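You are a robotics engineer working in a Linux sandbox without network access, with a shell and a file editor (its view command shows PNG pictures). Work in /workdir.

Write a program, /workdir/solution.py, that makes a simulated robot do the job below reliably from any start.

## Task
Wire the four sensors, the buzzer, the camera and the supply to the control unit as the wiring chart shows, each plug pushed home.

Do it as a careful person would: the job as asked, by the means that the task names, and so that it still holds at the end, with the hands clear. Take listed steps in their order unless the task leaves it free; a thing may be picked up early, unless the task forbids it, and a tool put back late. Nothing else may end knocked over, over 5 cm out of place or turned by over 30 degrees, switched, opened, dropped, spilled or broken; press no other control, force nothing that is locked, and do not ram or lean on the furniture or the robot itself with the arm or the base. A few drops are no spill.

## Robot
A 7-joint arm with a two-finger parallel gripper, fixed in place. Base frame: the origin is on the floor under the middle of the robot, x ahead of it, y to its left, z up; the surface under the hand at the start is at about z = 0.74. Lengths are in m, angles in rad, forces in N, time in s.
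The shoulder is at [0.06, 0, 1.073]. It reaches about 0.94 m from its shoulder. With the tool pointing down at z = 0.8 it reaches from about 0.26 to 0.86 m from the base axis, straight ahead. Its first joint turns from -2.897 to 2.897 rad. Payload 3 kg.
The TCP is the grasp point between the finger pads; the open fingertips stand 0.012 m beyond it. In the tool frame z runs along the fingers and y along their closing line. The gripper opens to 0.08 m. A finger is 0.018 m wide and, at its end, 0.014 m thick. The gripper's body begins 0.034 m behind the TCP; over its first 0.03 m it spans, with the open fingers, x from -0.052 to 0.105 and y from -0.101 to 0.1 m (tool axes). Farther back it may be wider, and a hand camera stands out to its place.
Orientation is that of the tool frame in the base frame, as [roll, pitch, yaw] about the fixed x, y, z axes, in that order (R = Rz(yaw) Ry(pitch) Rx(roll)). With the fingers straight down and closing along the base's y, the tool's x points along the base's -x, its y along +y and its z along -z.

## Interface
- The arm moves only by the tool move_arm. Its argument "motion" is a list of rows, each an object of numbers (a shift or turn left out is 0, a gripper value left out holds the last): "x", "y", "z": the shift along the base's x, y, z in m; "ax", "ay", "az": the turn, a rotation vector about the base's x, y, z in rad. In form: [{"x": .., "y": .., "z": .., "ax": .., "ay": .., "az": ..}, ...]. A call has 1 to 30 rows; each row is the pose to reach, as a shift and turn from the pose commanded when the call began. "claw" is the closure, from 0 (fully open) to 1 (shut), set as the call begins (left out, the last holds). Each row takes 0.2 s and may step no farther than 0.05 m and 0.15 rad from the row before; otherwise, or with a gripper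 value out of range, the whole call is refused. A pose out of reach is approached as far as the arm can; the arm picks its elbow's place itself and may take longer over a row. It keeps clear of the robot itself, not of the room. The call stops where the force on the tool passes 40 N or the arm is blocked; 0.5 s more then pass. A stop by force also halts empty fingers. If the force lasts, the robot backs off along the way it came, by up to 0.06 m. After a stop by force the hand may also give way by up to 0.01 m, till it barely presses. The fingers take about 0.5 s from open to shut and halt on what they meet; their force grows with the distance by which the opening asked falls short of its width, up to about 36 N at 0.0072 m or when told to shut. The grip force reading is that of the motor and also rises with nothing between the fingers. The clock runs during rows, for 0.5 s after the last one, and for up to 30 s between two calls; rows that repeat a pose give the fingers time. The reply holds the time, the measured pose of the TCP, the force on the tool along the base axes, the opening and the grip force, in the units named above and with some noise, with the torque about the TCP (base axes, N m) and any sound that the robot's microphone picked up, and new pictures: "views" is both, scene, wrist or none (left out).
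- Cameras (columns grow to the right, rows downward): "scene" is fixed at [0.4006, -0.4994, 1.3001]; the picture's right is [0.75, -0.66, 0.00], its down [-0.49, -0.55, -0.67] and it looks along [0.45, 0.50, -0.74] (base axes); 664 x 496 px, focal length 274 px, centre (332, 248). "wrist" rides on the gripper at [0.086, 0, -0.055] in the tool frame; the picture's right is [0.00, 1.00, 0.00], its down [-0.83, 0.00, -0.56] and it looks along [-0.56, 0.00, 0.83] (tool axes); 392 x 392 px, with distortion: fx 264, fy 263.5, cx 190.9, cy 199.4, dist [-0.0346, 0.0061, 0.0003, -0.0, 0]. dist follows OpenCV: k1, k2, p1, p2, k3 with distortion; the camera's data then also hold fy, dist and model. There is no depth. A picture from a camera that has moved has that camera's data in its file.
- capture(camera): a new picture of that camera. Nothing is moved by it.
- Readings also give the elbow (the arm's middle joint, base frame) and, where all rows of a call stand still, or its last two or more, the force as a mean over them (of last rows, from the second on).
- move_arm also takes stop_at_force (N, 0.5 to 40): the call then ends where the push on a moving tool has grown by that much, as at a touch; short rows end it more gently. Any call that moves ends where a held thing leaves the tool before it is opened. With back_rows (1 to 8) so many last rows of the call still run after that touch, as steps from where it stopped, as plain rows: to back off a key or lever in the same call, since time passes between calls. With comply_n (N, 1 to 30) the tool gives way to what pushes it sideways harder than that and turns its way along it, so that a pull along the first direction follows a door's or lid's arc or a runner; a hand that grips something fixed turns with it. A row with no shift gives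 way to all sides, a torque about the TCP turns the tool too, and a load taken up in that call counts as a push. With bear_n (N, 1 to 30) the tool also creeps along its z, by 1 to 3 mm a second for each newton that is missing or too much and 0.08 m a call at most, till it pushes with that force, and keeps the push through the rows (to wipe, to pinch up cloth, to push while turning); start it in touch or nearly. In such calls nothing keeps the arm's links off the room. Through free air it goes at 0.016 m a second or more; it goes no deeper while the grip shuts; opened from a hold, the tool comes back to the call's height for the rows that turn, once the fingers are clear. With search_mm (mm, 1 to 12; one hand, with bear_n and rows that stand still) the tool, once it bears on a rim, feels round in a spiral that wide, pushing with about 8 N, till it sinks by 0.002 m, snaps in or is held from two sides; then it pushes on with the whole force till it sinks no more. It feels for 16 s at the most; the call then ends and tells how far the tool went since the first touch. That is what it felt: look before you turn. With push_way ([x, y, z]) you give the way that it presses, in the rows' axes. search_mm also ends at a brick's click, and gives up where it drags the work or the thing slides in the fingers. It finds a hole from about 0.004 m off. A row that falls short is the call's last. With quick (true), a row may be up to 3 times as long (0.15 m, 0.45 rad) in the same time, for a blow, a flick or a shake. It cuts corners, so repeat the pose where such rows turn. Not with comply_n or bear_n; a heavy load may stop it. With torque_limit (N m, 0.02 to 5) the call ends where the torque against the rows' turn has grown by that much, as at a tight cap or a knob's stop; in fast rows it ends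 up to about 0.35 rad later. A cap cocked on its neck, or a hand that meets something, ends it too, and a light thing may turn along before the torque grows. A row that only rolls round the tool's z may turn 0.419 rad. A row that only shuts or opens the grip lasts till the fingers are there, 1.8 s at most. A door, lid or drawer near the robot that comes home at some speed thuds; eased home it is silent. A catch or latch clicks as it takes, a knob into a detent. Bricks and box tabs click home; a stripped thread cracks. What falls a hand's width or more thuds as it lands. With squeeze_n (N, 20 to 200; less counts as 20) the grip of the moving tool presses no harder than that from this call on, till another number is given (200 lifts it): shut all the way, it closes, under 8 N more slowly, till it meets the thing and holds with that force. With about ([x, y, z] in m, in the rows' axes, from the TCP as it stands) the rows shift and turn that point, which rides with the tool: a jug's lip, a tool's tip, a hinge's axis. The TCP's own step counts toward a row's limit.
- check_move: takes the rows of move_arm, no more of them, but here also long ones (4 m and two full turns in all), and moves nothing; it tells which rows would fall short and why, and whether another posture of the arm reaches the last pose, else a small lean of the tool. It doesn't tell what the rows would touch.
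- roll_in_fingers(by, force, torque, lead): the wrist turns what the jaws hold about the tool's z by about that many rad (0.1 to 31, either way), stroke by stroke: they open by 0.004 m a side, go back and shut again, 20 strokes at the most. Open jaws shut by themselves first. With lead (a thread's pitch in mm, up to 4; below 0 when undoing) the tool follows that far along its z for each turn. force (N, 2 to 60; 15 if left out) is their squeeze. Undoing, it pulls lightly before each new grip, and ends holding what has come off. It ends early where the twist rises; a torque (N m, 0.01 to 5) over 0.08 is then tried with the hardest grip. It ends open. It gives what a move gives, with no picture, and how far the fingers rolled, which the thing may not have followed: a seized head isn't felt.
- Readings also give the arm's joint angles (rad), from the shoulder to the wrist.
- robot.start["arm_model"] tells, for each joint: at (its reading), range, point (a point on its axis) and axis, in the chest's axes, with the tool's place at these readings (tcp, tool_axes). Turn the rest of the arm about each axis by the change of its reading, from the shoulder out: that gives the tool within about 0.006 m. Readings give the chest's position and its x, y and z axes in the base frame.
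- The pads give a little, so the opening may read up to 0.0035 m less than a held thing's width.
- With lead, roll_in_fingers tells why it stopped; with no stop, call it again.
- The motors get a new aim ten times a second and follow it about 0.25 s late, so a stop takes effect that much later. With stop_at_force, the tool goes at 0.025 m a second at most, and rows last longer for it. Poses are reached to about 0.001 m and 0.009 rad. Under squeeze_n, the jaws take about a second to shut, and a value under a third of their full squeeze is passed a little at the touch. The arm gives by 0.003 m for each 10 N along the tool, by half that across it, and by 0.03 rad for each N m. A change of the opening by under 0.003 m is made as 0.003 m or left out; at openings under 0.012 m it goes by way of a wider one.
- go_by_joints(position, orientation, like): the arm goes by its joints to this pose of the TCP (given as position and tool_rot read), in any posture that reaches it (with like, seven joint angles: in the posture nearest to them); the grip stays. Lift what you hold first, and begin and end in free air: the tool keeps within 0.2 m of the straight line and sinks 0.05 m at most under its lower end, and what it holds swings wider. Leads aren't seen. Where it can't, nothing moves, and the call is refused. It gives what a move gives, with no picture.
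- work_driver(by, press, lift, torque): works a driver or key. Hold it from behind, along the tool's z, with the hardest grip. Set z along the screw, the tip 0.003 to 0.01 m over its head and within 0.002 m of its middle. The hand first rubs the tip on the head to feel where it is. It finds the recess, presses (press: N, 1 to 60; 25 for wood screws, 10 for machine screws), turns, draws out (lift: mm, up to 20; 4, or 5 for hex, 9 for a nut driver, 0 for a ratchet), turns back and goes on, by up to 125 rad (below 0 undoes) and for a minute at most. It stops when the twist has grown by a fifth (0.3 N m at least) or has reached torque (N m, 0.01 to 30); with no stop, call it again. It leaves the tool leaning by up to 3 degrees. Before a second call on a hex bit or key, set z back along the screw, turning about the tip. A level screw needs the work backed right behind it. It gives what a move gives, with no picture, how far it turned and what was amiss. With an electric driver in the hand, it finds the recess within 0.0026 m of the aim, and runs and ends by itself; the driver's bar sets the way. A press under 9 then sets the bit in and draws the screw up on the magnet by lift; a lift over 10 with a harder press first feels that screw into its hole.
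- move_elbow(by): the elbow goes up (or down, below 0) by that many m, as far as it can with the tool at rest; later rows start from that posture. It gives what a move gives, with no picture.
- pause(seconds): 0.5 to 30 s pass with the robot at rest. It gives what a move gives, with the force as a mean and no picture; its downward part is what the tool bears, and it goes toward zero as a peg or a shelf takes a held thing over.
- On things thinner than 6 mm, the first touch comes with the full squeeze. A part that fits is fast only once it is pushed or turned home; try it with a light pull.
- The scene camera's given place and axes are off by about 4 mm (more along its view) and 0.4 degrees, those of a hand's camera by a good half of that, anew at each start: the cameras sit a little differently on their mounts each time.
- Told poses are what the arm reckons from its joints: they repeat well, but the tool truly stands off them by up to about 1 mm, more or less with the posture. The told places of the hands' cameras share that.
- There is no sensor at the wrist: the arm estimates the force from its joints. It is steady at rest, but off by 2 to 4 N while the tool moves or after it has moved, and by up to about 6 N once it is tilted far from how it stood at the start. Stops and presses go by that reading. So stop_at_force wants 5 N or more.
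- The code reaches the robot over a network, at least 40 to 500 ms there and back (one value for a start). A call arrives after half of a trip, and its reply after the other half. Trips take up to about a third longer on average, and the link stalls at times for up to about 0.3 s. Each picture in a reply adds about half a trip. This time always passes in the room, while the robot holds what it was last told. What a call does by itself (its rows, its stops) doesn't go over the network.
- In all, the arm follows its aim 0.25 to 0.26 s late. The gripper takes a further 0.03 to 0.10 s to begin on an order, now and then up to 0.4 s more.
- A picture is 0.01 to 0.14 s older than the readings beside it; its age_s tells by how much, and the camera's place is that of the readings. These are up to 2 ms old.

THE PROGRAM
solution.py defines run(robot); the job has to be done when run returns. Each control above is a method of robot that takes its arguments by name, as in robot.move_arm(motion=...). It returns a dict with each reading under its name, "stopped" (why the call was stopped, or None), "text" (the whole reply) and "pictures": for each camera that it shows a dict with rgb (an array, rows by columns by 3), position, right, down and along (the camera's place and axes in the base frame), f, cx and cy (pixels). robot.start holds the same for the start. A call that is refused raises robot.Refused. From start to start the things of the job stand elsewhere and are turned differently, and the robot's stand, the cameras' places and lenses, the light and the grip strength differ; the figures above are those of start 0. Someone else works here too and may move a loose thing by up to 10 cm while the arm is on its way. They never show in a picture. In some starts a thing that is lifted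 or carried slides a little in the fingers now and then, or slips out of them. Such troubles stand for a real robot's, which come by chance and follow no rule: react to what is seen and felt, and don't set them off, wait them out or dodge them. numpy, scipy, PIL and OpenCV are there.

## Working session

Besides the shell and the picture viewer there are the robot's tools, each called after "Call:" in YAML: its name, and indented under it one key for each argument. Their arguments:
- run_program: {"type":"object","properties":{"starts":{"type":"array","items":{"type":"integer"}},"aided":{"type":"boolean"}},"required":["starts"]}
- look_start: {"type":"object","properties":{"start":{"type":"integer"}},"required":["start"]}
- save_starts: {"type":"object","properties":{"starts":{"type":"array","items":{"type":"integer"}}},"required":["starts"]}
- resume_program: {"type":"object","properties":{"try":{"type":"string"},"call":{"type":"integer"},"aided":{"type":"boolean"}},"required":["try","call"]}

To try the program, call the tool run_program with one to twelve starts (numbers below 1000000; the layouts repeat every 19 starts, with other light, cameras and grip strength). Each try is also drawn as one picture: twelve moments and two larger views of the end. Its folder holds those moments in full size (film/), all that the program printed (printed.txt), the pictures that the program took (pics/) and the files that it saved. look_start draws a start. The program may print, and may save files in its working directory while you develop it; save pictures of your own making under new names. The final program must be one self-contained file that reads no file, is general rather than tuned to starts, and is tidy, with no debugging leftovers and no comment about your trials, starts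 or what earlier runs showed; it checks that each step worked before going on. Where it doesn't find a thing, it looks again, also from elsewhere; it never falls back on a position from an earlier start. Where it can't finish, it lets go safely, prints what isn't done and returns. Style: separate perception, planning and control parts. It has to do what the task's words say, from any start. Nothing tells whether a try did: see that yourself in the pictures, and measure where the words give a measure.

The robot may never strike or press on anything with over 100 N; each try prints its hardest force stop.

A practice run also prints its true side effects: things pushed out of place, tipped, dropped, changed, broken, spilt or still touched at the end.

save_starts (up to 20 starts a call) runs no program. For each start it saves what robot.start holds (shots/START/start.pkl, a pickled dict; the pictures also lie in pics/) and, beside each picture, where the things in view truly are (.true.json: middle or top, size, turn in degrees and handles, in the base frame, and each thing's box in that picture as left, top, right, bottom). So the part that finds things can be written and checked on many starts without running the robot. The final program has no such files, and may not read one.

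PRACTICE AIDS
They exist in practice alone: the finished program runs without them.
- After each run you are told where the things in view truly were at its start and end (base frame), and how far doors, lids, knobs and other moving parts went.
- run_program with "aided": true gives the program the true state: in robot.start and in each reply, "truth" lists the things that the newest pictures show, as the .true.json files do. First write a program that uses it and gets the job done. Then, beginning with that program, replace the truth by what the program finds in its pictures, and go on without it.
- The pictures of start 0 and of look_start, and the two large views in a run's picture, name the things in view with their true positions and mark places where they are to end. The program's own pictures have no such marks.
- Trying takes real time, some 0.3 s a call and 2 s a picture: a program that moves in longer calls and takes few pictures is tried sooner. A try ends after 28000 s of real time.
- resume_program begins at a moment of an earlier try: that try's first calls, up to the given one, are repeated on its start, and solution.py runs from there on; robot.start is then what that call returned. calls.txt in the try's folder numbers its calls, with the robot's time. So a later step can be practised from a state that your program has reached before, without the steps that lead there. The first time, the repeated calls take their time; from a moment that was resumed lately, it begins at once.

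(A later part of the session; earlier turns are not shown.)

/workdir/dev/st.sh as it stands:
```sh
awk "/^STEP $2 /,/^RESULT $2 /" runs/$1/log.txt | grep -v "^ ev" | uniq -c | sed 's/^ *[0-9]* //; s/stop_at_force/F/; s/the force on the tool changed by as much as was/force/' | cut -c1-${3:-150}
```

```bash
cd /workdir; cat parts/60_arm.py parts/70_eyes.py parts/80_hands.py parts/30_plugs.py
```

```text
# ---------------------------------------------------------------------------
# Control: the arm
# ---------------------------------------------------------------------------

def turn_between(first, second):
    return Rotation.from_matrix(second @ first.T).as_rotvec()


def motion_row(shift, turn):
    return dict(zip(('x', 'y', 'z', 'ax', 'ay', 'az'), map(float, np.r_[shift, turn])))


class Arm:
    """Moves the tool to poses of the base frame and keeps the last readings."""
    MID_TURN = 0.4              # the middle of the wrist's range, as a heading against the way the arm points

    def __init__(self, robot):
        self.robot = robot
        self.reply = robot.start
        self.sounds = []

    def call(self, control, **arguments):
        self.reply = getattr(self.robot, control)(**arguments)
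        self.sounds += re.findall(r'\w+', str(self.reply.get('heard') or ''))

    @property
    def position(self):
        return np.array(self.reply['position'], float)

    @property
    def axes(self):
        return Rotation.from_euler('xyz', self.reply['tool_rot']).as_matrix()

    @property
    def opening(self):
        return self.reply['gripper_width']

    def motion(self, poses):
        """The rows for these poses; the turn runs on smoothly past half a circle."""
        rows, last = [], np.zeros(3)
        for position, axes in poses:
            turn = turn_between(self.axes, axes)
            other_way = turn * (1 - 2 * np.pi / max(np.linalg.norm(turn), 1e-9))
            last = min(turn, other_way, key=lambda option: np.linalg.norm(option - last))
            rows.append(motion_row(position - self.position, last))
        return rows

    def waypoints(self, poses, step):
        """Short steps through the poses. The hand turns by way of the middle of the wrist's range."""
        def bearing(position, axes):
            return wrap(np.arctan2(-axes[0, 1], axes[1, 1]) - np.arctan2(position[1], position[0]) - self.MID_TURN)

        rows, last = [], (self.position, self.axes)
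        for pose in poses:
            swing = wrap(np.arctan2(pose[0][1], pose[0][0]) - np.arctan2(last[0][1], last[0][0]))
            spin = (bearing(*pose) - bearing(*last) + swing) * UP
            tip = turn_between(last[1], Rotation.from_rotvec(-spin).as_matrix() @ pose[1])
            count = int(np.ceil(max(np.linalg.norm(pose[0] - last[0]) / step,
                                    np.hypot(np.linalg.norm(spin), np.linalg.norm(tip)) / 0.12, 1)))
            for share in np.arange(1, count + 1) / count:
                turn = Rotation.from_rotvec(share * spin) * Rotation.from_rotvec(share * tip)
                rows.append((last[0] + share * (pose[0] - last[0]), turn.as_matrix() @ last[1]))
            last = pose
        return rows

    def move(self, *poses, step=0.04, look=False, opening=None, **options):
        """Go through the poses; tells whether the tool got to the last one without a stop."""
        if opening is not None:
            options['claw'] = 1 - opening / 0.08
        rows = self.waypoints(poses, step)
        rows.append(rows[-1])
        while rows:
            batch, rows = rows[:22], rows[22:]
            views = {'views': 'wrist'} if look and not rows else {}
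            self.call('move_arm', motion=self.motion(batch), **views, **options)
            if self.reply['stopped'] or np.linalg.norm(self.position - batch[-1][0]) > 0.006:
                return False
            if rows and np.linalg.norm(turn_between(self.axes, batch[-1][1])) > 0.03:
                return False
        return True

    def creep(self, *poses, step=0.03):
        """Go through the poses slowly, ending where something holds the tool back twice at the same place."""
        for pose in poses:
            stops = []
            while not self.move(pose, step=step, stop_at_force=8):
                if len(stops) > 2 or any(np.linalg.norm(self.position - stop) < 0.02 for stop in stops):
                    return False
                if 'force' not in (self.reply['stopped'] or ''):
                    return False
                stops.append(self.position)
        return True

    def above(self, height):
        """The present pose, raised to this height if it is lower."""
        return np.r_[self.position[:2], max(height, self.position[2])], self.axes

    def set_fingers(self, opening):
        self.call('move_arm', motion=[{}] * 3, claw=1 - opening / 0.08)

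    def reaches(self, *poses):
        rows = self.waypoints(poses, 0.2)
        rows = rows[::-1][::4][::-1]
        return not self.robot.check_move(motion=self.motion(rows)).get('would fall short')

    def go_home(self):
        """Back to the first posture, by the joints."""
        start = self.robot.start
        try:
            self.call('go_by_joints', position=start['position'], orientation=start['tool_rot'],
                      like=start['joint angles'])
        except self.robot.Refused:
            self.move((np.array(start['position']), Rotation.from_euler('xyz', start['tool_rot']).as_matrix()))

    def straighten(self):
        """Undo a twist of the upper arm, which builds up over many moves and narrows the reach."""
        if abs(self.reply['joint angles'][2] - self.robot.start['joint angles'][2]) > 0.4:
            self.go_home()

    def picture(self):
        return self.reply['pictures'].get('wrist') or self.robot.capture(camera='wrist')['pictures']['wrist']

# ---------------------------------------------------------------------------
# Control: looking
# ---------------------------------------------------------------------------

class Eyes:
    """Takes the hand camera to where it sees what is asked for."""

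    def __init__(self, arm):
        self.arm = arm
        self.row, self.mount = None, np.zeros(6)

    def take_picture(self, poses):
        """A picture from the first of these poses that the arm reaches, with the fingers wide open."""
        for pose in poses:
            if self.arm.reaches(pose):
                self.arm.move(pose, look=True, opening=0.08)
                return self.arm.picture()
        return None

    def find_row(self):
        """Find the sockets roughly, then measure them and the camera's mount from six sides."""
        position, axes = self.arm.position, self.arm.axes
        picture = self.arm.picture()
        for turn in np.radians([25, -25, 50, -50, 75]):
            row, support = guess_row(*ring_candidates(View(picture)))
            if support > 1.2:
                self.row = row
                pictures = [self.take_picture([(row.point(out, side, 0.17), tool_axes(row.heading + np.radians(yaw)))
                                               for out in (0.12, 0.16, 0.2)])
                            for side, yaw in ((0.27, -20), (0.2, 20), (0.03, -25), (0.03, 25), (-0.18, -20), (-0.26, 20))]
                for _ in range(2):
                    self.row, self.mount, seen = adjust_row([p for p in pictures if p], self.row, self.mount)
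                if len(seen) >= len(SOCKETS) - 1:
                    return True
                self.row, self.mount = None, np.zeros(6)
            spin = Rotation.from_rotvec(turn * UP)
            picture = self.take_picture([(spin.apply(position), spin.as_matrix() @ axes)]) or picture
        return False

    def sights(self, choices, seated):
        """A view for each list of camera poses (place, heading, lean), from the first in reach."""
        pictures = [self.take_picture([(place - tool_axes(heading, lean) @ CAMERA_IN_TOOL, tool_axes(heading, lean))
                                       for place, heading, lean in poses]) for poses in choices]
        return [Sight(View(picture, self.mount), self.row, seated) for picture in pictures if picture]

    def overhead(self, sides, seated, out=0.245, height=0.36):
        """Views from above at these places along the row, beginning at the nearer end."""
        sides = sorted(sides, reverse=self.row.side(self.arm.position) > np.mean(sides))
        choices = [[(self.row.point(out + back, side, height), self.row.heading, np.radians(lean))
                    for back, lean in ((0, -22), (0.02, -20), (0.05, -16), (0.09, -12))] for side in sides]
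        sights = self.sights(choices, seated)
        if len(sights) < len(sides):
            self.arm.go_home()
            sights = self.sights(choices, seated)
        return sights

    def around(self, plug, seated, quarters):
        """Close views of a plug, each turned by so many quarter turns from looking along it."""
        outward = np.arctan2(plug.middle[1], plug.middle[0])
        lengthwise = wrap(plug.heading - outward + np.pi * (abs(wrap(plug.heading - outward)) > np.pi / 2))
        gazes = [lengthwise - np.copysign(np.pi / 2, lengthwise) * quarter for quarter in quarters]
        return self.sights([[(np.r_[plug.middle[:2], self.row.table + 0.2] - 0.085 * ahead(outward + gaze)
                              - back * ahead(outward), outward + np.clip(gaze, -1.6, 1.6), np.radians(-10))
                             for back in (0, 0.025, -0.03, 0.05, 0.08, 0.12)] for gaze in gazes], seated)


# ---------------------------------------------------------------------------
# Control: picking, carrying and plugging
# ---------------------------------------------------------------------------

class Hands:
    CARRY_HEIGHT = 0.105
    CLEAR_HEIGHT = 0.13
    STAND_OFF = 0.019           # from the seat; the pin's tip is then 9 mm clear of the socket

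    def __init__(self, arm, row):
        self.arm, self.row = arm, row

    def holding(self, grasp):
        low, high = (0.0012, 0.0065) if grasp.kind == 'cord' else (0.0135, 0.017)
        return low < self.arm.opening < high

    def let_go(self, opening=0.022):
        """Open the fingers and draw them up; if they are caught under a cord, step aside and try again."""
        arm, row = self.arm, self.row
        arm.set_fingers(opening)
        low = arm.position[2]
        for out, side in ((1, 0), (0, 1), (0, -2), (2, 1)):
            if arm.creep(arm.above(row.table + self.CLEAR_HEIGHT)):
                return
            down = np.r_[arm.position[:2], max(arm.position[2] - 0.03, low)]
            arm.creep((down, arm.axes), (down + 0.025 * (side * left_of(row.heading) - out * ahead(row.heading)), arm.axes))

    def pick(self, grasp):
        """Grip the plug or its cord where it lies; tells whether that alone is between the fingers."""
        arm, axes = self.arm, grasp.axes
        over = np.r_[grasp.position[:2], self.row.table + self.CLEAR_HEIGHT]
        if arm.move((over, axes), (over - 0.05 * UP, axes), opening=grasp.opening):
            on_table = grasp.position[2] < self.row.table + FINGER_TIP + 0.001
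            near = grasp.position + (0.003 if on_table else 0.0) * UP
            if arm.creep((near + 0.018 * UP, axes)):
                arm.move((near, axes), step=0.0025, stop_at_force=7)
            if arm.position[2] < near[2] + 0.002:
                if on_table:
                    arm.move((grasp.position - 0.003 * UP, axes), step=0.001, stop_at_force=5)
                    arm.move((arm.position + 0.0008 * UP, axes))
                arm.set_fingers(0.0)
                if self.holding(grasp):
                    return True
        self.let_go(grasp.opening)
        return False

    def laying_pose(self, grasp, place, heading):
        return grasp.hand_for(np.r_[place[:2], self.row.table + BODY_HALF_WIDTH + 0.001], heading)

    def lay_down(self, grasp, place, heading, lift=0.02):
        """Take the held plug to this place just above the table and leave it there; tells whether it got there."""
        arm = self.arm
        position, axes = self.laying_pose(grasp, place, heading)
        level = max(position[2] + lift, arm.position[2])
        drawn_back = arm.position - 0.02 * (grasp.kind == 'cord') * ahead(grasp.plug.heading)
        arrived = arm.creep((np.r_[drawn_back[:2], level], arm.axes), (np.r_[position[:2], level], axes))
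        arrived = arrived and self.holding(grasp)
        if self.holding(grasp) and self.row.out(arm.position) > 0.03:
            arm.move((np.r_[arm.position[:2], position[2]], arm.axes), step=0.004, stop_at_force=6)
        self.let_go(min(grasp.opening, 0.022))
        return arrived

    def carry(self, grasp, position, axes):
        """Lift the held plug over the others, first toward the devices, and lower it to this pose."""
        arm, row = self.arm, self.row
        out, side = row.out(arm.position), row.side(arm.position)
        inward = row.point(min(out, 0.09), side + 0.25 * (row.side(position) - side), self.CARRY_HEIGHT)
        return arm.creep((arm.position + 0.02 * UP, arm.axes), (inward, arm.axes),
                         (np.r_[position[:2], inward[2] - 0.02], axes), (position, axes)) and self.holding(grasp)

    def push_home(self, grasp, socket, seat):
        """Push the held plug in, rocking it if it sticks; tells whether it snapped into its seat."""
        arm, heard = self.arm, len(self.arm.sounds)
        push = dict(bear_n=30, push_way=ahead(self.row.heading).tolist())
        arm.call('move_arm', motion=[{}] * 2, search_mm=5, **push)
        # A pin that hangs low makes the hand ride up at the hole, and has to be raised.
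        tilt = left_of(self.row.heading) * (-1 if arm.position[2] > seat[2] + 0.0005 else 1)
        for turn in (0.12 * tilt, -0.22 * tilt, 0.1 * tilt + 0.05 * UP, -0.1 * UP):
            if 'snap' in arm.sounds[heard:] or not self.holding(grasp):
                break
            rows = [motion_row(np.zeros(3), min(share, 1) * turn) for share in np.arange(1, 11) / 8]
            arm.call('move_arm', motion=rows, about=(socket - arm.position).tolist(), **push)
        return 'snap' in arm.sounds[heard:] and self.holding(grasp) and np.linalg.norm(seat - arm.position) < 0.012

    def plug_in(self, grasp, name):
        """Take the held plug to the socket and push it home; else it is laid back where it was."""
        arm = self.arm
        seat, axes = grasp.hand_for(seated_plug(self.row, name, grasp.plug.colour).middle, self.row.heading)
        ready = seat - self.STAND_OFF * ahead(self.row.heading)
        if self.carry(grasp, ready, axes):
            arm.move((ready, axes))
            if self.push_home(grasp, self.row.socket(name), seat):
                self.let_go()
                return True
            arm.move((ready, axes), step=0.005)
        if self.holding(grasp):
            self.lay_down(grasp, grasp.plug.middle, grasp.plug.heading)
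        else:
            self.let_go()
        return False

    def press_again(self, plug):
        """Grip a seated plug and push it to the end of its socket."""
        arm, axes = self.arm, tool_axes(plug.heading, np.radians(15))
        grasp = Grasp(plug, 'plug', plug.points([[-0.007, 0, 0.0095]])[0], axes, 0.022, 0.0, np.radians(15), 0.0)
        if not self.pick(grasp):
            return False
        arm.call('move_arm', motion=[{}] * 12, bear_n=30, push_way=ahead(plug.heading).tolist())
        self.let_go()
        return True

# ---------------------------------------------------------------------------
# Perception: plugs
# ---------------------------------------------------------------------------

@dataclass(eq=False)
class Plug:
    colour: str
    middle: np.ndarray
    heading: float          # the way its pin points
    pitch: float = 0.0      # positive with the pin raised
    score: float = 1.0

    @property
    def axis(self):
        return np.cos(self.pitch) * ahead(self.heading) + np.sin(self.pitch) * UP

    @property
    def tail(self):
        return self.middle - PLUG_HALF_LENGTH * self.axis

    def points(self, local):
        """Points given as (along the pin, to the left, up) in the base frame."""
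        return place_points(np.r_[self.middle, self.heading, self.pitch][None], local)[0]

    def distance(self, other):
        """How far the two ends of the plug lie from those of another, on average."""
        turn = PLUG_HALF_LENGTH * (self.axis - other.axis)[:2]
        shift = (self.middle - other.middle)[:2]
        return (np.linalg.norm(shift + turn) + np.linalg.norm(shift - turn)) / 2


def seated_plug(row, name, colour, gap=0.0):
    return Plug(colour, row.point(BODY_HALF_LENGTH + gap, row.sides[name], SOCKET_HEIGHT), row.heading)


def place_points(poses, local):
    """Local points for each pose (x, y, z, heading, pitch): an array of poses by points by 3."""
    heading, pitch = poses[:, 3], poses[:, 4]
    flat = np.stack([np.cos(heading), np.sin(heading), 0 * heading], -1)
    left = np.stack([-np.sin(heading), np.cos(heading), 0 * heading], -1)
    cos, sin = np.cos(pitch)[:, None], np.sin(pitch)[:, None]
    frames = np.stack([cos * flat + sin * UP, left, cos * UP - sin * flat], 1)
    return poses[:, None, :3] + np.asarray(local, float) @ frames


def lattice(*ranges):
    return np.stack(np.meshgrid(*ranges, indexing='ij'), -1).reshape(-1, len(ranges))


def ramp(values, low, high):
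    return np.clip((values - low) / (high - low), 0, 1).astype(np.float32)


class Sight:
    """A view from above with the fingers wide open, sorted into the colours of the leads."""

    def __init__(self, view, row, seated=()):
        self.view, self.row = view, row
        rows, columns = view.rgb.shape[:2]
        pixels = np.dstack(np.meshgrid(np.arange(columns), np.arange(rows)))
        on_table = view.on_level(pixels, row.table)
        self.scale = (view.place[2] - row.table) / view.matrix[0, 0]
        slope = (pixels - view.matrix[:2, 2]) / view.matrix[0, 0]
        fingers = (slope[..., 1] > 0.24) & (np.abs(slope[..., 0]) > 0.3)
        out = row.out(on_table)
        self.valid = (~fingers & (out > 0.003)).astype(np.float32)
        for plug in seated:
            self.valid *= 1 - self.silhouette(plug)
        rgb = cv2.GaussianBlur(view.rgb.astype(np.float32), (0, 0), 0.6)
        rgb /= np.median(rgb[~fingers & (out > 0.03) & (out < 0.3)], axis=0) + 1
        red, green, blue = rgb.transpose(2, 0, 1)
        total = red + green + blue + 0.3
        self.masks = {'red': ramp((red - np.maximum(green, blue)) / total, 0.10, 0.26),
                      'yellow': ramp((np.minimum(red, green) - blue) / total, 0.07, 0.17),
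                      'blue': ramp((blue - np.maximum(red, 0.8 * green)) / total, 0.05, 0.15)}
        coloured = np.max(list(self.masks.values()), axis=0)
        value = np.maximum(rgb.max(2), coloured)
        width = int(0.045 / self.scale) | 1
        bare = cv2.morphologyEx(cv2.GaussianBlur(np.minimum(value * (1 - coloured), 1.25), (0, 0), 1.5),
                                cv2.MORPH_CLOSE, np.ones((width, width), np.uint8))
        shade = value / np.maximum(cv2.blur(bare, (width // 2, width // 2)), 0.15)
        level = np.log(value + 0.08)
        # Black plastic may shine as light as the table and shadows may be dark, but only things have
        # sharp edges: `edge` is +1 on the dark side of one, -1 on its light side and 0 where it is smooth.
        edge = np.tanh((cv2.GaussianBlur(level, (0, 0), 0.003 / self.scale) - level) / 0.1)
        self.outlines = {colour: (2 * mask - 1) * self.valid for colour, mask in self.masks.items()}
        self.outlines['black'] = (edge * (1 - coloured) - coloured) * self.valid
        self.faces = {colour: mask * self.valid for colour, mask in self.masks.items()}
        self.masks = dict(self.faces, black=ramp(shade, 0.72, 0.5) * ramp(edge, 0.0, 0.6) * self.valid)
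        self.faces['black'] = ramp(shade, 1.0, 0.7) * (1 - coloured) * self.valid
        self.metal = ramp(-edge, 0.2, 0.9) * ramp(shade, 0.6, 1.1) * (1 - coloured) * self.valid
        # Beside a coloured thing a mere shadow would pass for black, so there the colours are left out.
        plain = cv2.GaussianBlur(np.dstack([level, np.ones_like(level)]) * (1.001 - coloured[..., None]),
                                 (0, 0), 0.003 / self.scale)
        black = self.masks['black'] * ramp(plain[..., 0] / plain[..., 1] - level, 0.05, 0.14)
        self.things = np.max([1 - self.valid, coloured, black], axis=0)

    def silhouette(self, plug, margin=0.001):
        image = np.zeros(self.view.rgb.shape[:2], np.uint8)
        for half_length, half_width in ((BODY_HALF_LENGTH, BODY_HALF_WIDTH), (PLUG_HALF_LENGTH, 0.003)):
            corners = lattice([-1, 1], [-1, 1], [-1, 1]) * (np.array([half_length, half_width, half_width]) + margin)
            corners = plug.points(corners)
            if ((corners - self.view.place) @ self.view.axes[2]).min() > 0.05:
                cv2.fillConvexPoly(image, cv2.convexHull(np.round(self.view.project(corners)).astype(np.int32)), 1)
        return image.astype(np.float32)

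    def share_seen(self, plug):
        points = plug.points(np.vstack([1.3 * RIM_POINTS, SLEEVE_POINTS, PIN_POINTS]))
        return float(self.view.sample(self.valid, points[None]).mean())


# Points on the model of a plug, as (along the pin, to the left, up).
RIM_POINTS = np.vstack([lattice(np.linspace(-0.0115, 0.0115, 7), [-BODY_HALF_WIDTH, BODY_HALF_WIDTH], [0]),
                        lattice([-BODY_HALF_LENGTH, BODY_HALF_LENGTH], [-0.0056, -0.0046, 0.0046, 0.0056], [0])])
RIM_NORMALS = np.sign(RIM_POINTS) * (np.abs(RIM_POINTS) == [BODY_HALF_LENGTH, BODY_HALF_WIDTH, 1])
FACE_POINTS = lattice([-0.011, -0.0055, 0, 0.0055, 0.011], [-0.0045, 0, 0.0045], [BODY_HALF_WIDTH])
SLEEVE_POINTS = np.array([[-0.018, -0.0018, 0], [-0.018, 0.0018, 0], [-0.020, -0.0014, 0],
                          [-0.020, 0.0014, 0], [-0.022, 0, 0], [-0.0245, 0, 0]])
PIN_POINTS = np.array([[0.0195, 0, 0.001], [0.021, 0, 0.001], [0.0225, 0, 0.001]])


def plug_score(sight, colour, poses):
    """How well the picture shows a plug at each pose: near 1 for a free one, under 0.5 for none."""
    def mean(image, points):
        return sight.view.sample(image, points).mean(1)

    edges = place_points(poses, RIM_POINTS)
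    normals = place_points(poses, RIM_NORMALS) - poses[:, None, :3]
    faces_camera = np.einsum('pkd,pkd->pk', normals, sight.view.place - edges) > 0
    edges[..., 2] += np.where(faces_camera, -0.0065, 0.0065)
    inside = mean(sight.outlines[colour], edges - 0.0009 * normals)
    outside = mean(sight.outlines[colour], edges + 0.0017 * normals)
    return (0.28 * (inside - outside) + 0.14 * mean(sight.faces[colour], place_points(poses, FACE_POINTS))
            + 0.16 * mean(sight.masks['black'], place_points(poses, SLEEVE_POINTS))
            + 0.14 * mean(sight.metal, place_points(poses, PIN_POINTS)))


def climb(sights, plug, steps, spatial):
    """The pose near this one that fits the pictures best; height and pitch vary only if `spatial`."""
    pose, score = np.r_[plug.middle, plug.heading, plug.pitch], 0.0
    flat_z = sights[0].row.table + BODY_HALF_WIDTH
    free = [-1, 0, 1] if spatial else [0]
    moves = lattice([-1, 0, 1], [-1, 0, 1], free, [-1, 0, 1], free) * [1, 1, 1, 35, 35]
    for step in steps:
        for _ in range(6):
            poses = pose + step * moves
            scores = np.mean([plug_score(sight, plug.colour, poses) for sight in sights], axis=0)
            sunk = np.maximum(flat_z - poses[:, 2] + BODY_HALF_LENGTH * np.abs(np.sin(poses[:, 4])), 0)
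            merit = scores - 20 * sunk - 3 * np.abs(poses[:, 2] - flat_z) - 0.05 * np.abs(poses[:, 4])
            best = int(np.argmax(merit - 1e-6 * np.abs(moves).sum(1)))
            pose, score = poses[best], scores[best]
            if not moves[best].any():
                break
    return Plug(plug.colour, pose[:3], wrap(pose[3]), pose[4], float(score))


def fit_plug(sights, plug):
    """The plug as the pictures show it: flat on the table, unless several views clearly tell otherwise."""
    level = replace(plug, middle=np.r_[plug.middle[:2], sights[0].row.table + BODY_HALF_WIDTH], pitch=0.0)
    flat = climb(sights, level, (0.002, 0.001, 0.0005), False)
    if len(sights) < 2:
        return flat
    raised = climb(sights, plug, (0.002, 0.001, 0.0005), True)
    if raised.score < flat.score + 0.07:
        return flat
    if raised.pitch < 0:        # its cord lifts its tail, so it stands on its front edge
        raised.pitch = min(raised.pitch, -min((raised.middle[2] - flat.middle[2]) / BODY_HALF_LENGTH, 0.21))
    return raised


def overlap(first, second):
    """The share of one plug's body that lies within the other's, seen from above."""
    offset = first.points(FACE_POINTS) - second.middle
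    return np.mean((np.abs(offset @ ahead(second.heading)) < BODY_HALF_LENGTH)
                   & (np.abs(offset @ left_of(second.heading)) < BODY_HALF_WIDTH))


def distinct(plugs):
    kept = []
    for plug in sorted(plugs, key=lambda plug: -plug.score):
        if all(overlap(plug, other) < 0.25 for other in kept if other.colour == plug.colour):
            kept.append(plug)
    return kept


def plug_candidates(sight, colour, count):
    """Rough poses of plugs, from their top, sleeve and pin in a flat map of the table."""
    row, pitch = sight.row, 0.0015
    reach = 0.8 * (sight.view.place[2] - row.table)
    grid = row.point(np.arange(0.37, -0.03, -pitch)[:, None, None],
                     row.side(sight.view.place) + np.arange(-reach, reach, pitch)[None, :, None], BODY_HALF_WIDTH)
    top = grid + BODY_HALF_WIDTH * UP
    face = sight.view.sample(sight.faces[colour], top)
    layers = [(sight.view.sample(sight.outlines[colour], top), RIM_POINTS - 0.0007 * RIM_NORMALS, 0.35),
              (face, FACE_POINTS, 0.25), (sight.view.sample(sight.masks['black'], grid), SLEEVE_POINTS, 0.22),
              (cv2.dilate(sight.view.sample(sight.metal, grid), np.ones((2, 2), np.uint8)), PIN_POINTS, 0.18)]
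    edged = cv2.blur(sight.view.sample(sight.masks[colour], top), (13, 13))
    cells = np.flatnonzero((cv2.blur(face, (7, 7)) > 0.4) & (edged > 0.2))
    turns = np.radians(np.arange(0, 360, 10))
    scores = np.zeros((len(turns), len(cells)), np.float32)
    for layer, points, weight in layers:
        offsets = np.round(place_points(np.c_[np.zeros((len(turns), 3)), turns, 0 * turns], points) / pitch)
        for score, shifts in zip(scores, offsets.astype(int) @ [face.shape[1], 1, 0]):
            score += weight * layer.take(cells + shifts[:, None], mode='clip').mean(0)
    best, heading = np.zeros((2,) + face.shape)
    best.flat[cells], heading.flat[cells] = scores.max(0), row.heading + turns[scores.argmax(0)]
    peaks = np.argwhere((best == ndimage.maximum_filter(best, 5)) & (best > 0.5))
    peaks = sorted(map(tuple, peaks), key=lambda peak: -best[peak])[:count]
    return [Plug(colour, grid[peak], heading[peak]) for peak in peaks]


def loose_plugs(sights, colour):
    """What may be loose plugs of this colour, the clearest first, each fitted to the views that show it best."""
    guesses = [climb([sight], guess, (0.0015, 0.0007), False) for sight in sights
               for guess in plug_candidates(sight, colour, 30 if colour == 'black' else 6)]
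    found = []
    for guess in distinct([guess for guess in guesses if guess.score > 0.46]):
        shares = [sight.share_seen(guess) for sight in sights]
        found.append(fit_plug([sight for sight, share in zip(sights, shares) if share > max(shares) - 0.05], guess))
    return distinct([plug for plug in found if plug.score > 0.45])


def clutter(sights, plug, points):
    """How surely something other than the plug fills each of these points: no view shows it empty."""
    points = points.reshape(-1, points.shape[-2], 3)
    filled = np.min([sight.view.sample(sight.things, points, 1.0) for sight in sights], axis=0)
    own = np.min([sight.view.sample(sight.silhouette(plug, 0.002), points) for sight in sights], axis=0)
    return filled * (1 - own)
```

```bash
cd /workdir; cat dev/sv.py | head -40; O=1 python3 dev/sv.py 0.68 3 014_start12:0,37,40,43,46,49
```

```text
"""sv.py scale cols run:ev,ev..  -> one stitched top view per scan (or the close views)"""
import sys; sys.path.insert(0,'/workdir/dev')
from ev import *
def top(e,pitch=0.0011,z=0.006):
    row=rowof(e); V=[S.View(p,e['row'][3]) for p in e['pics']]
    outs=np.arange(-0.03,0.42,pitch); sides=np.arange(0.42,-0.42,-pitch)
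    g=row.point(outs[:,None,None],sides[None,:,None],z)
    near=np.argmin([abs(sides-row.side(v.place)) for v in V],0)
    im=np.zeros(g.shape,np.uint8)
    for k,v in enumerate(V): im[:,near==k]=v.sample(v.rgb,g)[:,near==k][...,::-1]
    im=cv2.convertScaleAbs(im,alpha=1.25)
    px=lambda P:np.round(np.stack([(0.42-row.side(P))/pitch,(row.out(P)+0.03)/pitch],-1)).astype(np.int32)
    return im,px
if __name__=='__main__':
    sc,cols=float(sys.argv[1]),int(sys.argv[2]); ims=[]; over=os.environ.get('O')
    for a in sys.argv[3:]:
        run,ks=a.split(':'); E=events(run)
        for k in ks.split(','):
            e=E[int(k)]; im,px=top(e,0.0011/sc)
            if over:
                for P,C,d in e.get('leads',[]):
                    cv2.polylines(im,[px(C[1])],False,(0,255,0),1)
                    for p in P: p=plug(p); cv2.polylines(im,[px(p.points([[.015,.008,0],[.025,0,0],[.015,-.008,0],[-.015,-.008,0],[-.015,.008,0]]))],True,(255,255,255),1)
            cv2.putText(im,f'{run[4:]} ev{k}',(5,im.shape[0]-8),0,0.55,(0,255,0),2); ims.append(im)
    sheet(ims,cols)
```

View /workdir/tmp/a.png

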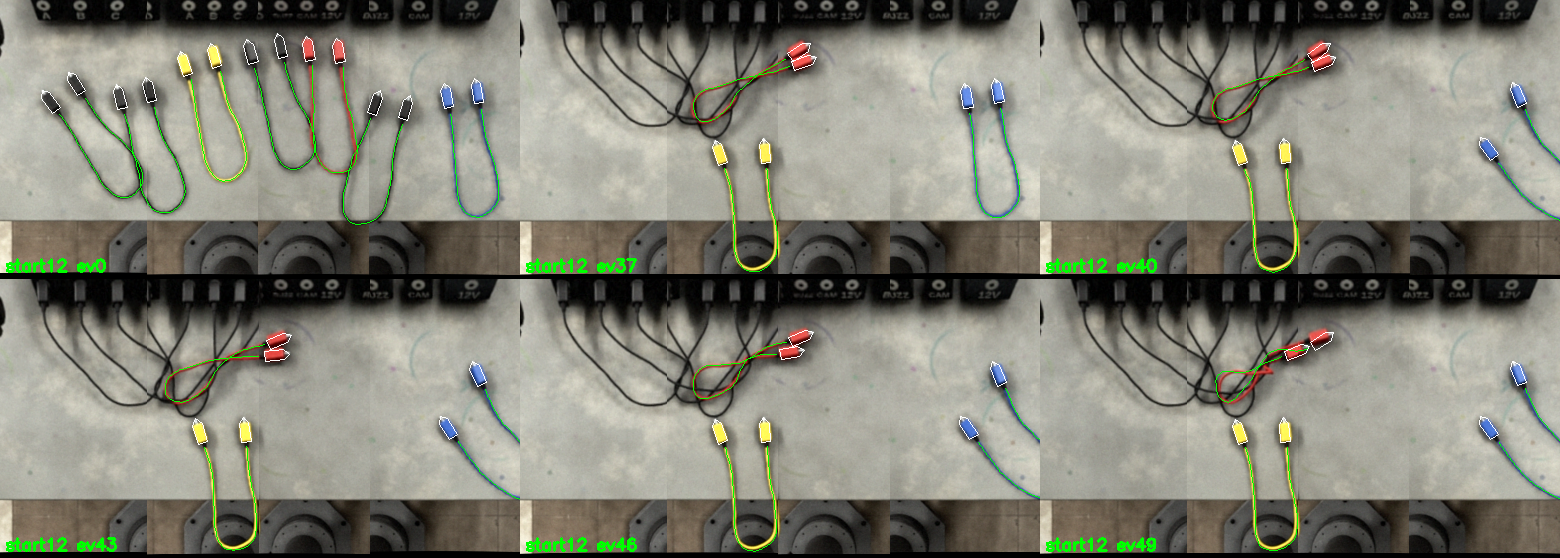

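```bash
cd /workdir; sed -n 105,135p parts/50_grasp.py; sed -n 1,25p parts/55_order.py; for s in 16 17 18 19 20; do sh dev/st.sh 014_start12 $s 200; done
```

```text
    cubes = lattice(np.arange(-0.011, 0.012, 0.002), np.r_[-beside, beside], np.arange(0.002, 0.04, 0.002))
    for k in range(3, 26, 2):
        heading = np.arctan2(*(cord[k - 2] - cord[k + 2])[1::-1])
        point, support = locate_cord(sights, plug.colour, cord[k], heading)
        tip = max(point[2] - 0.014, row.table)
        points = Plug(plug.colour, np.r_[point[:2], tip], heading).points(cubes)
        filled = np.min([sight.view.sample(sight.things, points[None], 1.0) for sight in sights], axis=0)
        gap = np.linalg.norm((np.vstack([cord[k + 12:], *other_cords]) - cord[k])[:, :2], axis=1).min()
        base = (3.5 + 8 * ramp(filled, 0.3, 0.7).sum() / 100 + 20 * k * CORD_STEP + 15 * max(0.8 - support, 0)
                + 10 * ramp(gap, 0.016, 0.008))
        outward = np.arctan2(point[1], point[0])
        facing = heading + np.pi * (abs(wrap(heading - outward)) > np.pi / 2)
        for lean in np.radians([0, 10]):
            axes = tool_axes(facing, lean)
            position = np.r_[point[:2], tip + 0.4 * FINGER_HALF_WIDTH * lean] - FINGER_TIP * axes[:, 2]
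            cost = base + 4 * lean + 1000 * max(intrusion(row, seated, position + 0.003 * UP, axes), 0)
            if np.linalg.norm(point[:2]) > NEAREST_REACH:
                yield Grasp(flat, 'cord', position, axes, 0.017, facing - plug.heading, lean, cost)


def ranked(grasps, failures):
    """The grasps, the best first; one that is like a grasp that has failed counts as worse."""
    def cost(grasp):
        gaps = [np.linalg.norm(grasp.position - failed.position) for failed in failures
                if failed.kind == grasp.kind and failed.plug.distance(grasp.plug) < 0.015]
        return grasp.cost + sum(1.5 + 1.5 * (gap < 0.0025) for gap in gaps)

    return sorted((replace(grasp, cost=cost(grasp)) for grasp in grasps), key=lambda grasp: grasp.cost)


# ---------------------------------------------------------------------------
# Planning: the order of the work
# ---------------------------------------------------------------------------

# Distances from the devices: beyond the wired cords, the farthest to lay a plug, and too near the table's edge.
PARKING, FARTHEST, BRINK = 0.22, TABLE_EDGE - 0.08, TABLE_EDGE - 0.06


@dataclass
class Step:
    """Take this plug of the lead to a socket; without one, lay it aside, at least `least_out` from the devices."""
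    lead: Lead
    plug: Plug
    socket: str = None
    least_out: float = 0.1


def wired_curve(row, sockets):
    """Roughly how the cord between two sockets will lie."""
    left, right = (row.sides[name] for name in sockets)
    depth = np.sqrt(max((CORD_LENGTH / 2) ** 2 - (0.6 * (left - right)) ** 2, 0.002))
    angle = np.linspace(0, np.pi, 60)[:, None]
    return row.point(0.035 + depth * np.sin(angle), (left + right + (left - right) * np.cos(angle)) / 2, CORD_RADIUS)
STEP 16 ev 40 #442 supply red(71,-35,8.0) h-68 p0 s0.71 doubt 0.00
 grasp cord cost 24.40 off -69.2 rise 6.4 open 17 lean 10 roll -0 red(71,-35,8.0) h-68 p0 s0.71
  #451 t864 7 {'claw': 0.79} (95,31,79.6) w17.4 F [2.0, -0.1, 1.0]   
  #452 t866 3 {'F': 8} (95,31,32.9) w17.4 F [0.5, -0.8, -0.3]   
  #453 t869 9 {'F': 7} (94,31,14.9) w17.7 F [2.5, 0.7, 3.1]   
  #454 t870 3 {'claw': 1.0} (94,31,15.1) w3.5 F [3.1, 1.3, 3.8]   
 lay (100,-55,8.0) h-68
  #455 t872 2 {'F': 8} (98,42,30.7) w3.5 F [6.7, 1.4, 1.0]   stopped in row 1: force aske
  #456 t873 2 {'F': 8} (98,45,35.6) w3.5 F [6.7, 1.5, 0.4]   stopped in row 2: force aske
  #457 t875 7 {'F': 6} (95,43,23.6) w3.5 F [5.9, 0.9, 3.8]   stopped in row 6: force aske
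  #458 t878 3 {'claw': 0.79} (95,42,23.9) w17.4 F [0.5, 0.3, 1.9]   
  #459 t883 5 {'F': 8} (97,45,129.4) w17.4 F [1.3, 0.1, -1.2]   
RESULT 16 FAIL 8
STEP 17 ev 43 #467 supply red(93,-23,8.0) h-85 p0 s0.60 doubt 0.00
 grasp cord cost 22.42 off -119.4 rise 4.0 open 17 lean 0 roll 0 red(93,-23,8.0) h-85 p0 s0.60
  #476 t905 9 {'claw': 0.79} (109,95,79.7) w17.1 F [-0.4, 0.7, 1.6]   
  #477 t908 3 {'F': 8} (109,95,32.5) w17.1 F [-0.7, 0.2, 1.1]   
  #478 t910 9 {'F': 7} (108,95,16.7) w17.1 F [0.9, 0.3, 1.3]   
  #479 t912 9 {'F': 5} (108,95,16.2) w17.1 F [1.1, 0.4, 1.2]   stopped in row 4: force aske
  #480 t912 2 {} (108,95,16.7) w17.1 F [0.9, 0.1, 1.0]   
  #481 t914 3 {'claw': 1.0} (109,95,16.8) w2.0 F [0.1, -0.2, 0.1]   
 lay (110,-73,8.0) h-85
  #482 t916 3 {'F': 8} (110,115,57.5) w2.0 F [0.9, -0.2, -1.7]   
  #483 t920 4 {'F': 8} (126,45,58.3) w2.0 F [-1.1, 2.2, -1.0]   
  #484 t923 13 {'F': 6} (126,46,18.7) w2.0 F [-0.5, 0.8, 2.7]   stopped in row 13: force ask
  #485 t925 3 {'claw': 0.79} (126,46,19.1) w16.8 F [-1.1, -0.9, 1.0]   
  #486 t930 5 {'F': 8} (126,46,129.8) w16.8 F [0.0, 0.2, -0.8]   
RESULT 17 ok 8
STEP 18 ev 46 #494 supply red(89,-15,8.0) h-79 p0 s0.64 doubt 0.00
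 grasp cord cost 15.71 off -105.0 rise 22.0 open 17 lean 0 roll 0 red(89,-15,8.0) h-79 p0 s0.64
  #503 t955 22 {'claw': 0.79} (94,52,131.0) w17.4 F [0.0, -0.3, -1.2]   
  #504 t958 9 {'claw': 0.79} (117,87,79.9) w17.4 F [-0.4, 0.7, 0.6]   
  #505 t960 3 {'F': 8} (118,87,47.7) w17.4 F [-0.3, -0.2, 0.6]   
  #506 t962 9 {'F': 7} (118,86,30.4) w17.4 F [1.4, -0.3, 1.3]   
  #507 t964 3 {'claw': 1.0} (118,86,30.4) w2.9 F [1.5, -0.2, 1.2]   
 lay (110,-55,8.0) h-79
  #508 t967 4 {'F': 8} (121,106,100.2) w2.9 F [0.3, 0.1, -1.4]   
  #509 t970 4 {'F': 8} (139,47,101.6) w2.9 F [-0.4, -0.3, 0.7]   
  #510 t975 19 {'F': 6} (139,46,30.6) w2.9 F [1.2, 0.3, 0.9]   
  #511 t976 3 {'claw': 0.79} (139,46,30.7) w16.8 F [1.2, 0.2, 0.6]   
  #512 t981 5 {'F': 8} (140,46,130.1) w16.8 F [1.1, -0.9, 0.6]   
RESULT 18 ok 8
STEP 19 ev 49 #520 supply red(70,-33,8.0) h-57 p0 s0.53 doubt 0.20
 grasp plug cost 0.75 off -6.0 rise 9.4 open 26 lean 7 roll 7 red(66,-31,8.0) h-71 p0 s0.86
  #529 t1004 7 {'claw': 0.68} (69,-25,80.3) w26.4 F [2.1, -0.2, 1.5]   
  #530 t1007 3 {'F': 8} (69,-25,35.4) w26.4 F [2.4, -0.2, 1.6]   
  #531 t1009 9 {'F': 7} (69,-25,17.8) w26.4 F [1.6, -1.1, 0.1]   
  #532 t1010 3 {'claw': 1.0} (69,-25,17.8) w15.4 F [0.7, -1.0, -0.4]   
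  #533 t1012 2 {'F': 8} (69,-25,37.6) w15.4 F [-1.2, -0.3, -2.4]   
  #534 t1017 5 {'F': 8} (68,-103,105.0) w15.4 F [-1.5, 1.1, -1.2]   
  #535 t1023 12 {'F': 8} (52,-232,92.9) w15.4 F [-2.9, 3.7, -1.0]   stopped in row 7: force aske
  #536 t1025 6 {'F': 8} (51,-241,91.5) w15.4 F [-3.5, 3.2, -2.1]   stopped in row 2: force aske
 lay (66,-31,8.0) h-71
  #537 t1026 2 {'F': 8} (51,-241,92.1) w15.4 F [-3.7, 4.3, -2.4]   
  #538 t1035 9 {'F': 8} (68,-29,92.3) w15.1 F [2.5, -1.4, -0.1]   
  #539 t1040 20 {'F': 6} (68,-28,31.9) w15.1 F [0.0, -0.1, 0.3]   stopped in row 17: force ask
  #540 t1045 3 {'claw': 0.73} (68,-28,32.1) w22.3 F [0.4, 0.5, -0.2]   
  #541 t1050 5 {'F': 8} (69,-29,129.6) w22.3 F [1.3, -1.1, -0.1]   
RESULT 19 FAIL 8
STEP 20 ev 53 #559 supply red(19,37,8.0) h104 p0 s0.00 doubt 0.37
 grasp cord cost 11.55 off -96.8 rise 4.4 open 17 lean 10 roll 0 red(19,37,8.0) h104 p0 s0.00
  #568 t1087 18 {'claw': 0.79} (50,-71,80.8) w17.1 F [1.1, 0.4, 0.2]   
  #569 t1090 3 {'F': 8} (50,-71,33.0) w17.1 F [0.4, 0.4, 1.6]   
  #570 t1092 9 {'F': 7} (50,-71,15.0) w17.1 F [0.6, 0.9, 0.0]   
  #571 t1094 7 {'F': 5} (50,-71,13.5) w16.8 F [-0.1, 0.9, -0.2]   stopped in row 7: force aske
  #572 t1095 2 {} (50,-71,14.4) w17.1 F [-0.4, 1.2, -1.3]   
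  #573 t1096 3 {'claw': 1.0} (50,-71,14.5) w2.6 F [-0.6, 1.2, -1.2]   
 lay (230,167,8.0) h104
  #574 t1100 4 {'F': 8} (45,-91,83.2) w2.6 F [-0.3, -0.5, -0.9]   
  #575 t1109 10 {'F': 8} (215,29,82.8) w2.6 F [1.7, 0.6, -1.3]   stopped in row 8: force aske
  #576 t1112 3 {'F': 8} (261,58,83.7) w2.6 F [2.7, 0.9, 0.1]   
  #577 t1117 19 {'F': 6} (262,58,14.7) w2.6 F [2.5, 0.2, 0.7]   stopped in row 19: force ask
  #578 t1118 3 {'claw': 0.79} (261,58,14.7) w16.5 F [3.2, -0.1, 0.7]   
  #579 t1124 5 {'F': 8} (262,58,129.0) w16.5 F [0.5, -1.2, 0.1]   
RESULT 20 ok 8
```

```bash
cd /workdir; O=1 python3 dev/sv.py 0.68 3 014_start12:9,11,14,17,20,23,27,33,35,53,57,65
```

```text
(no output)
```

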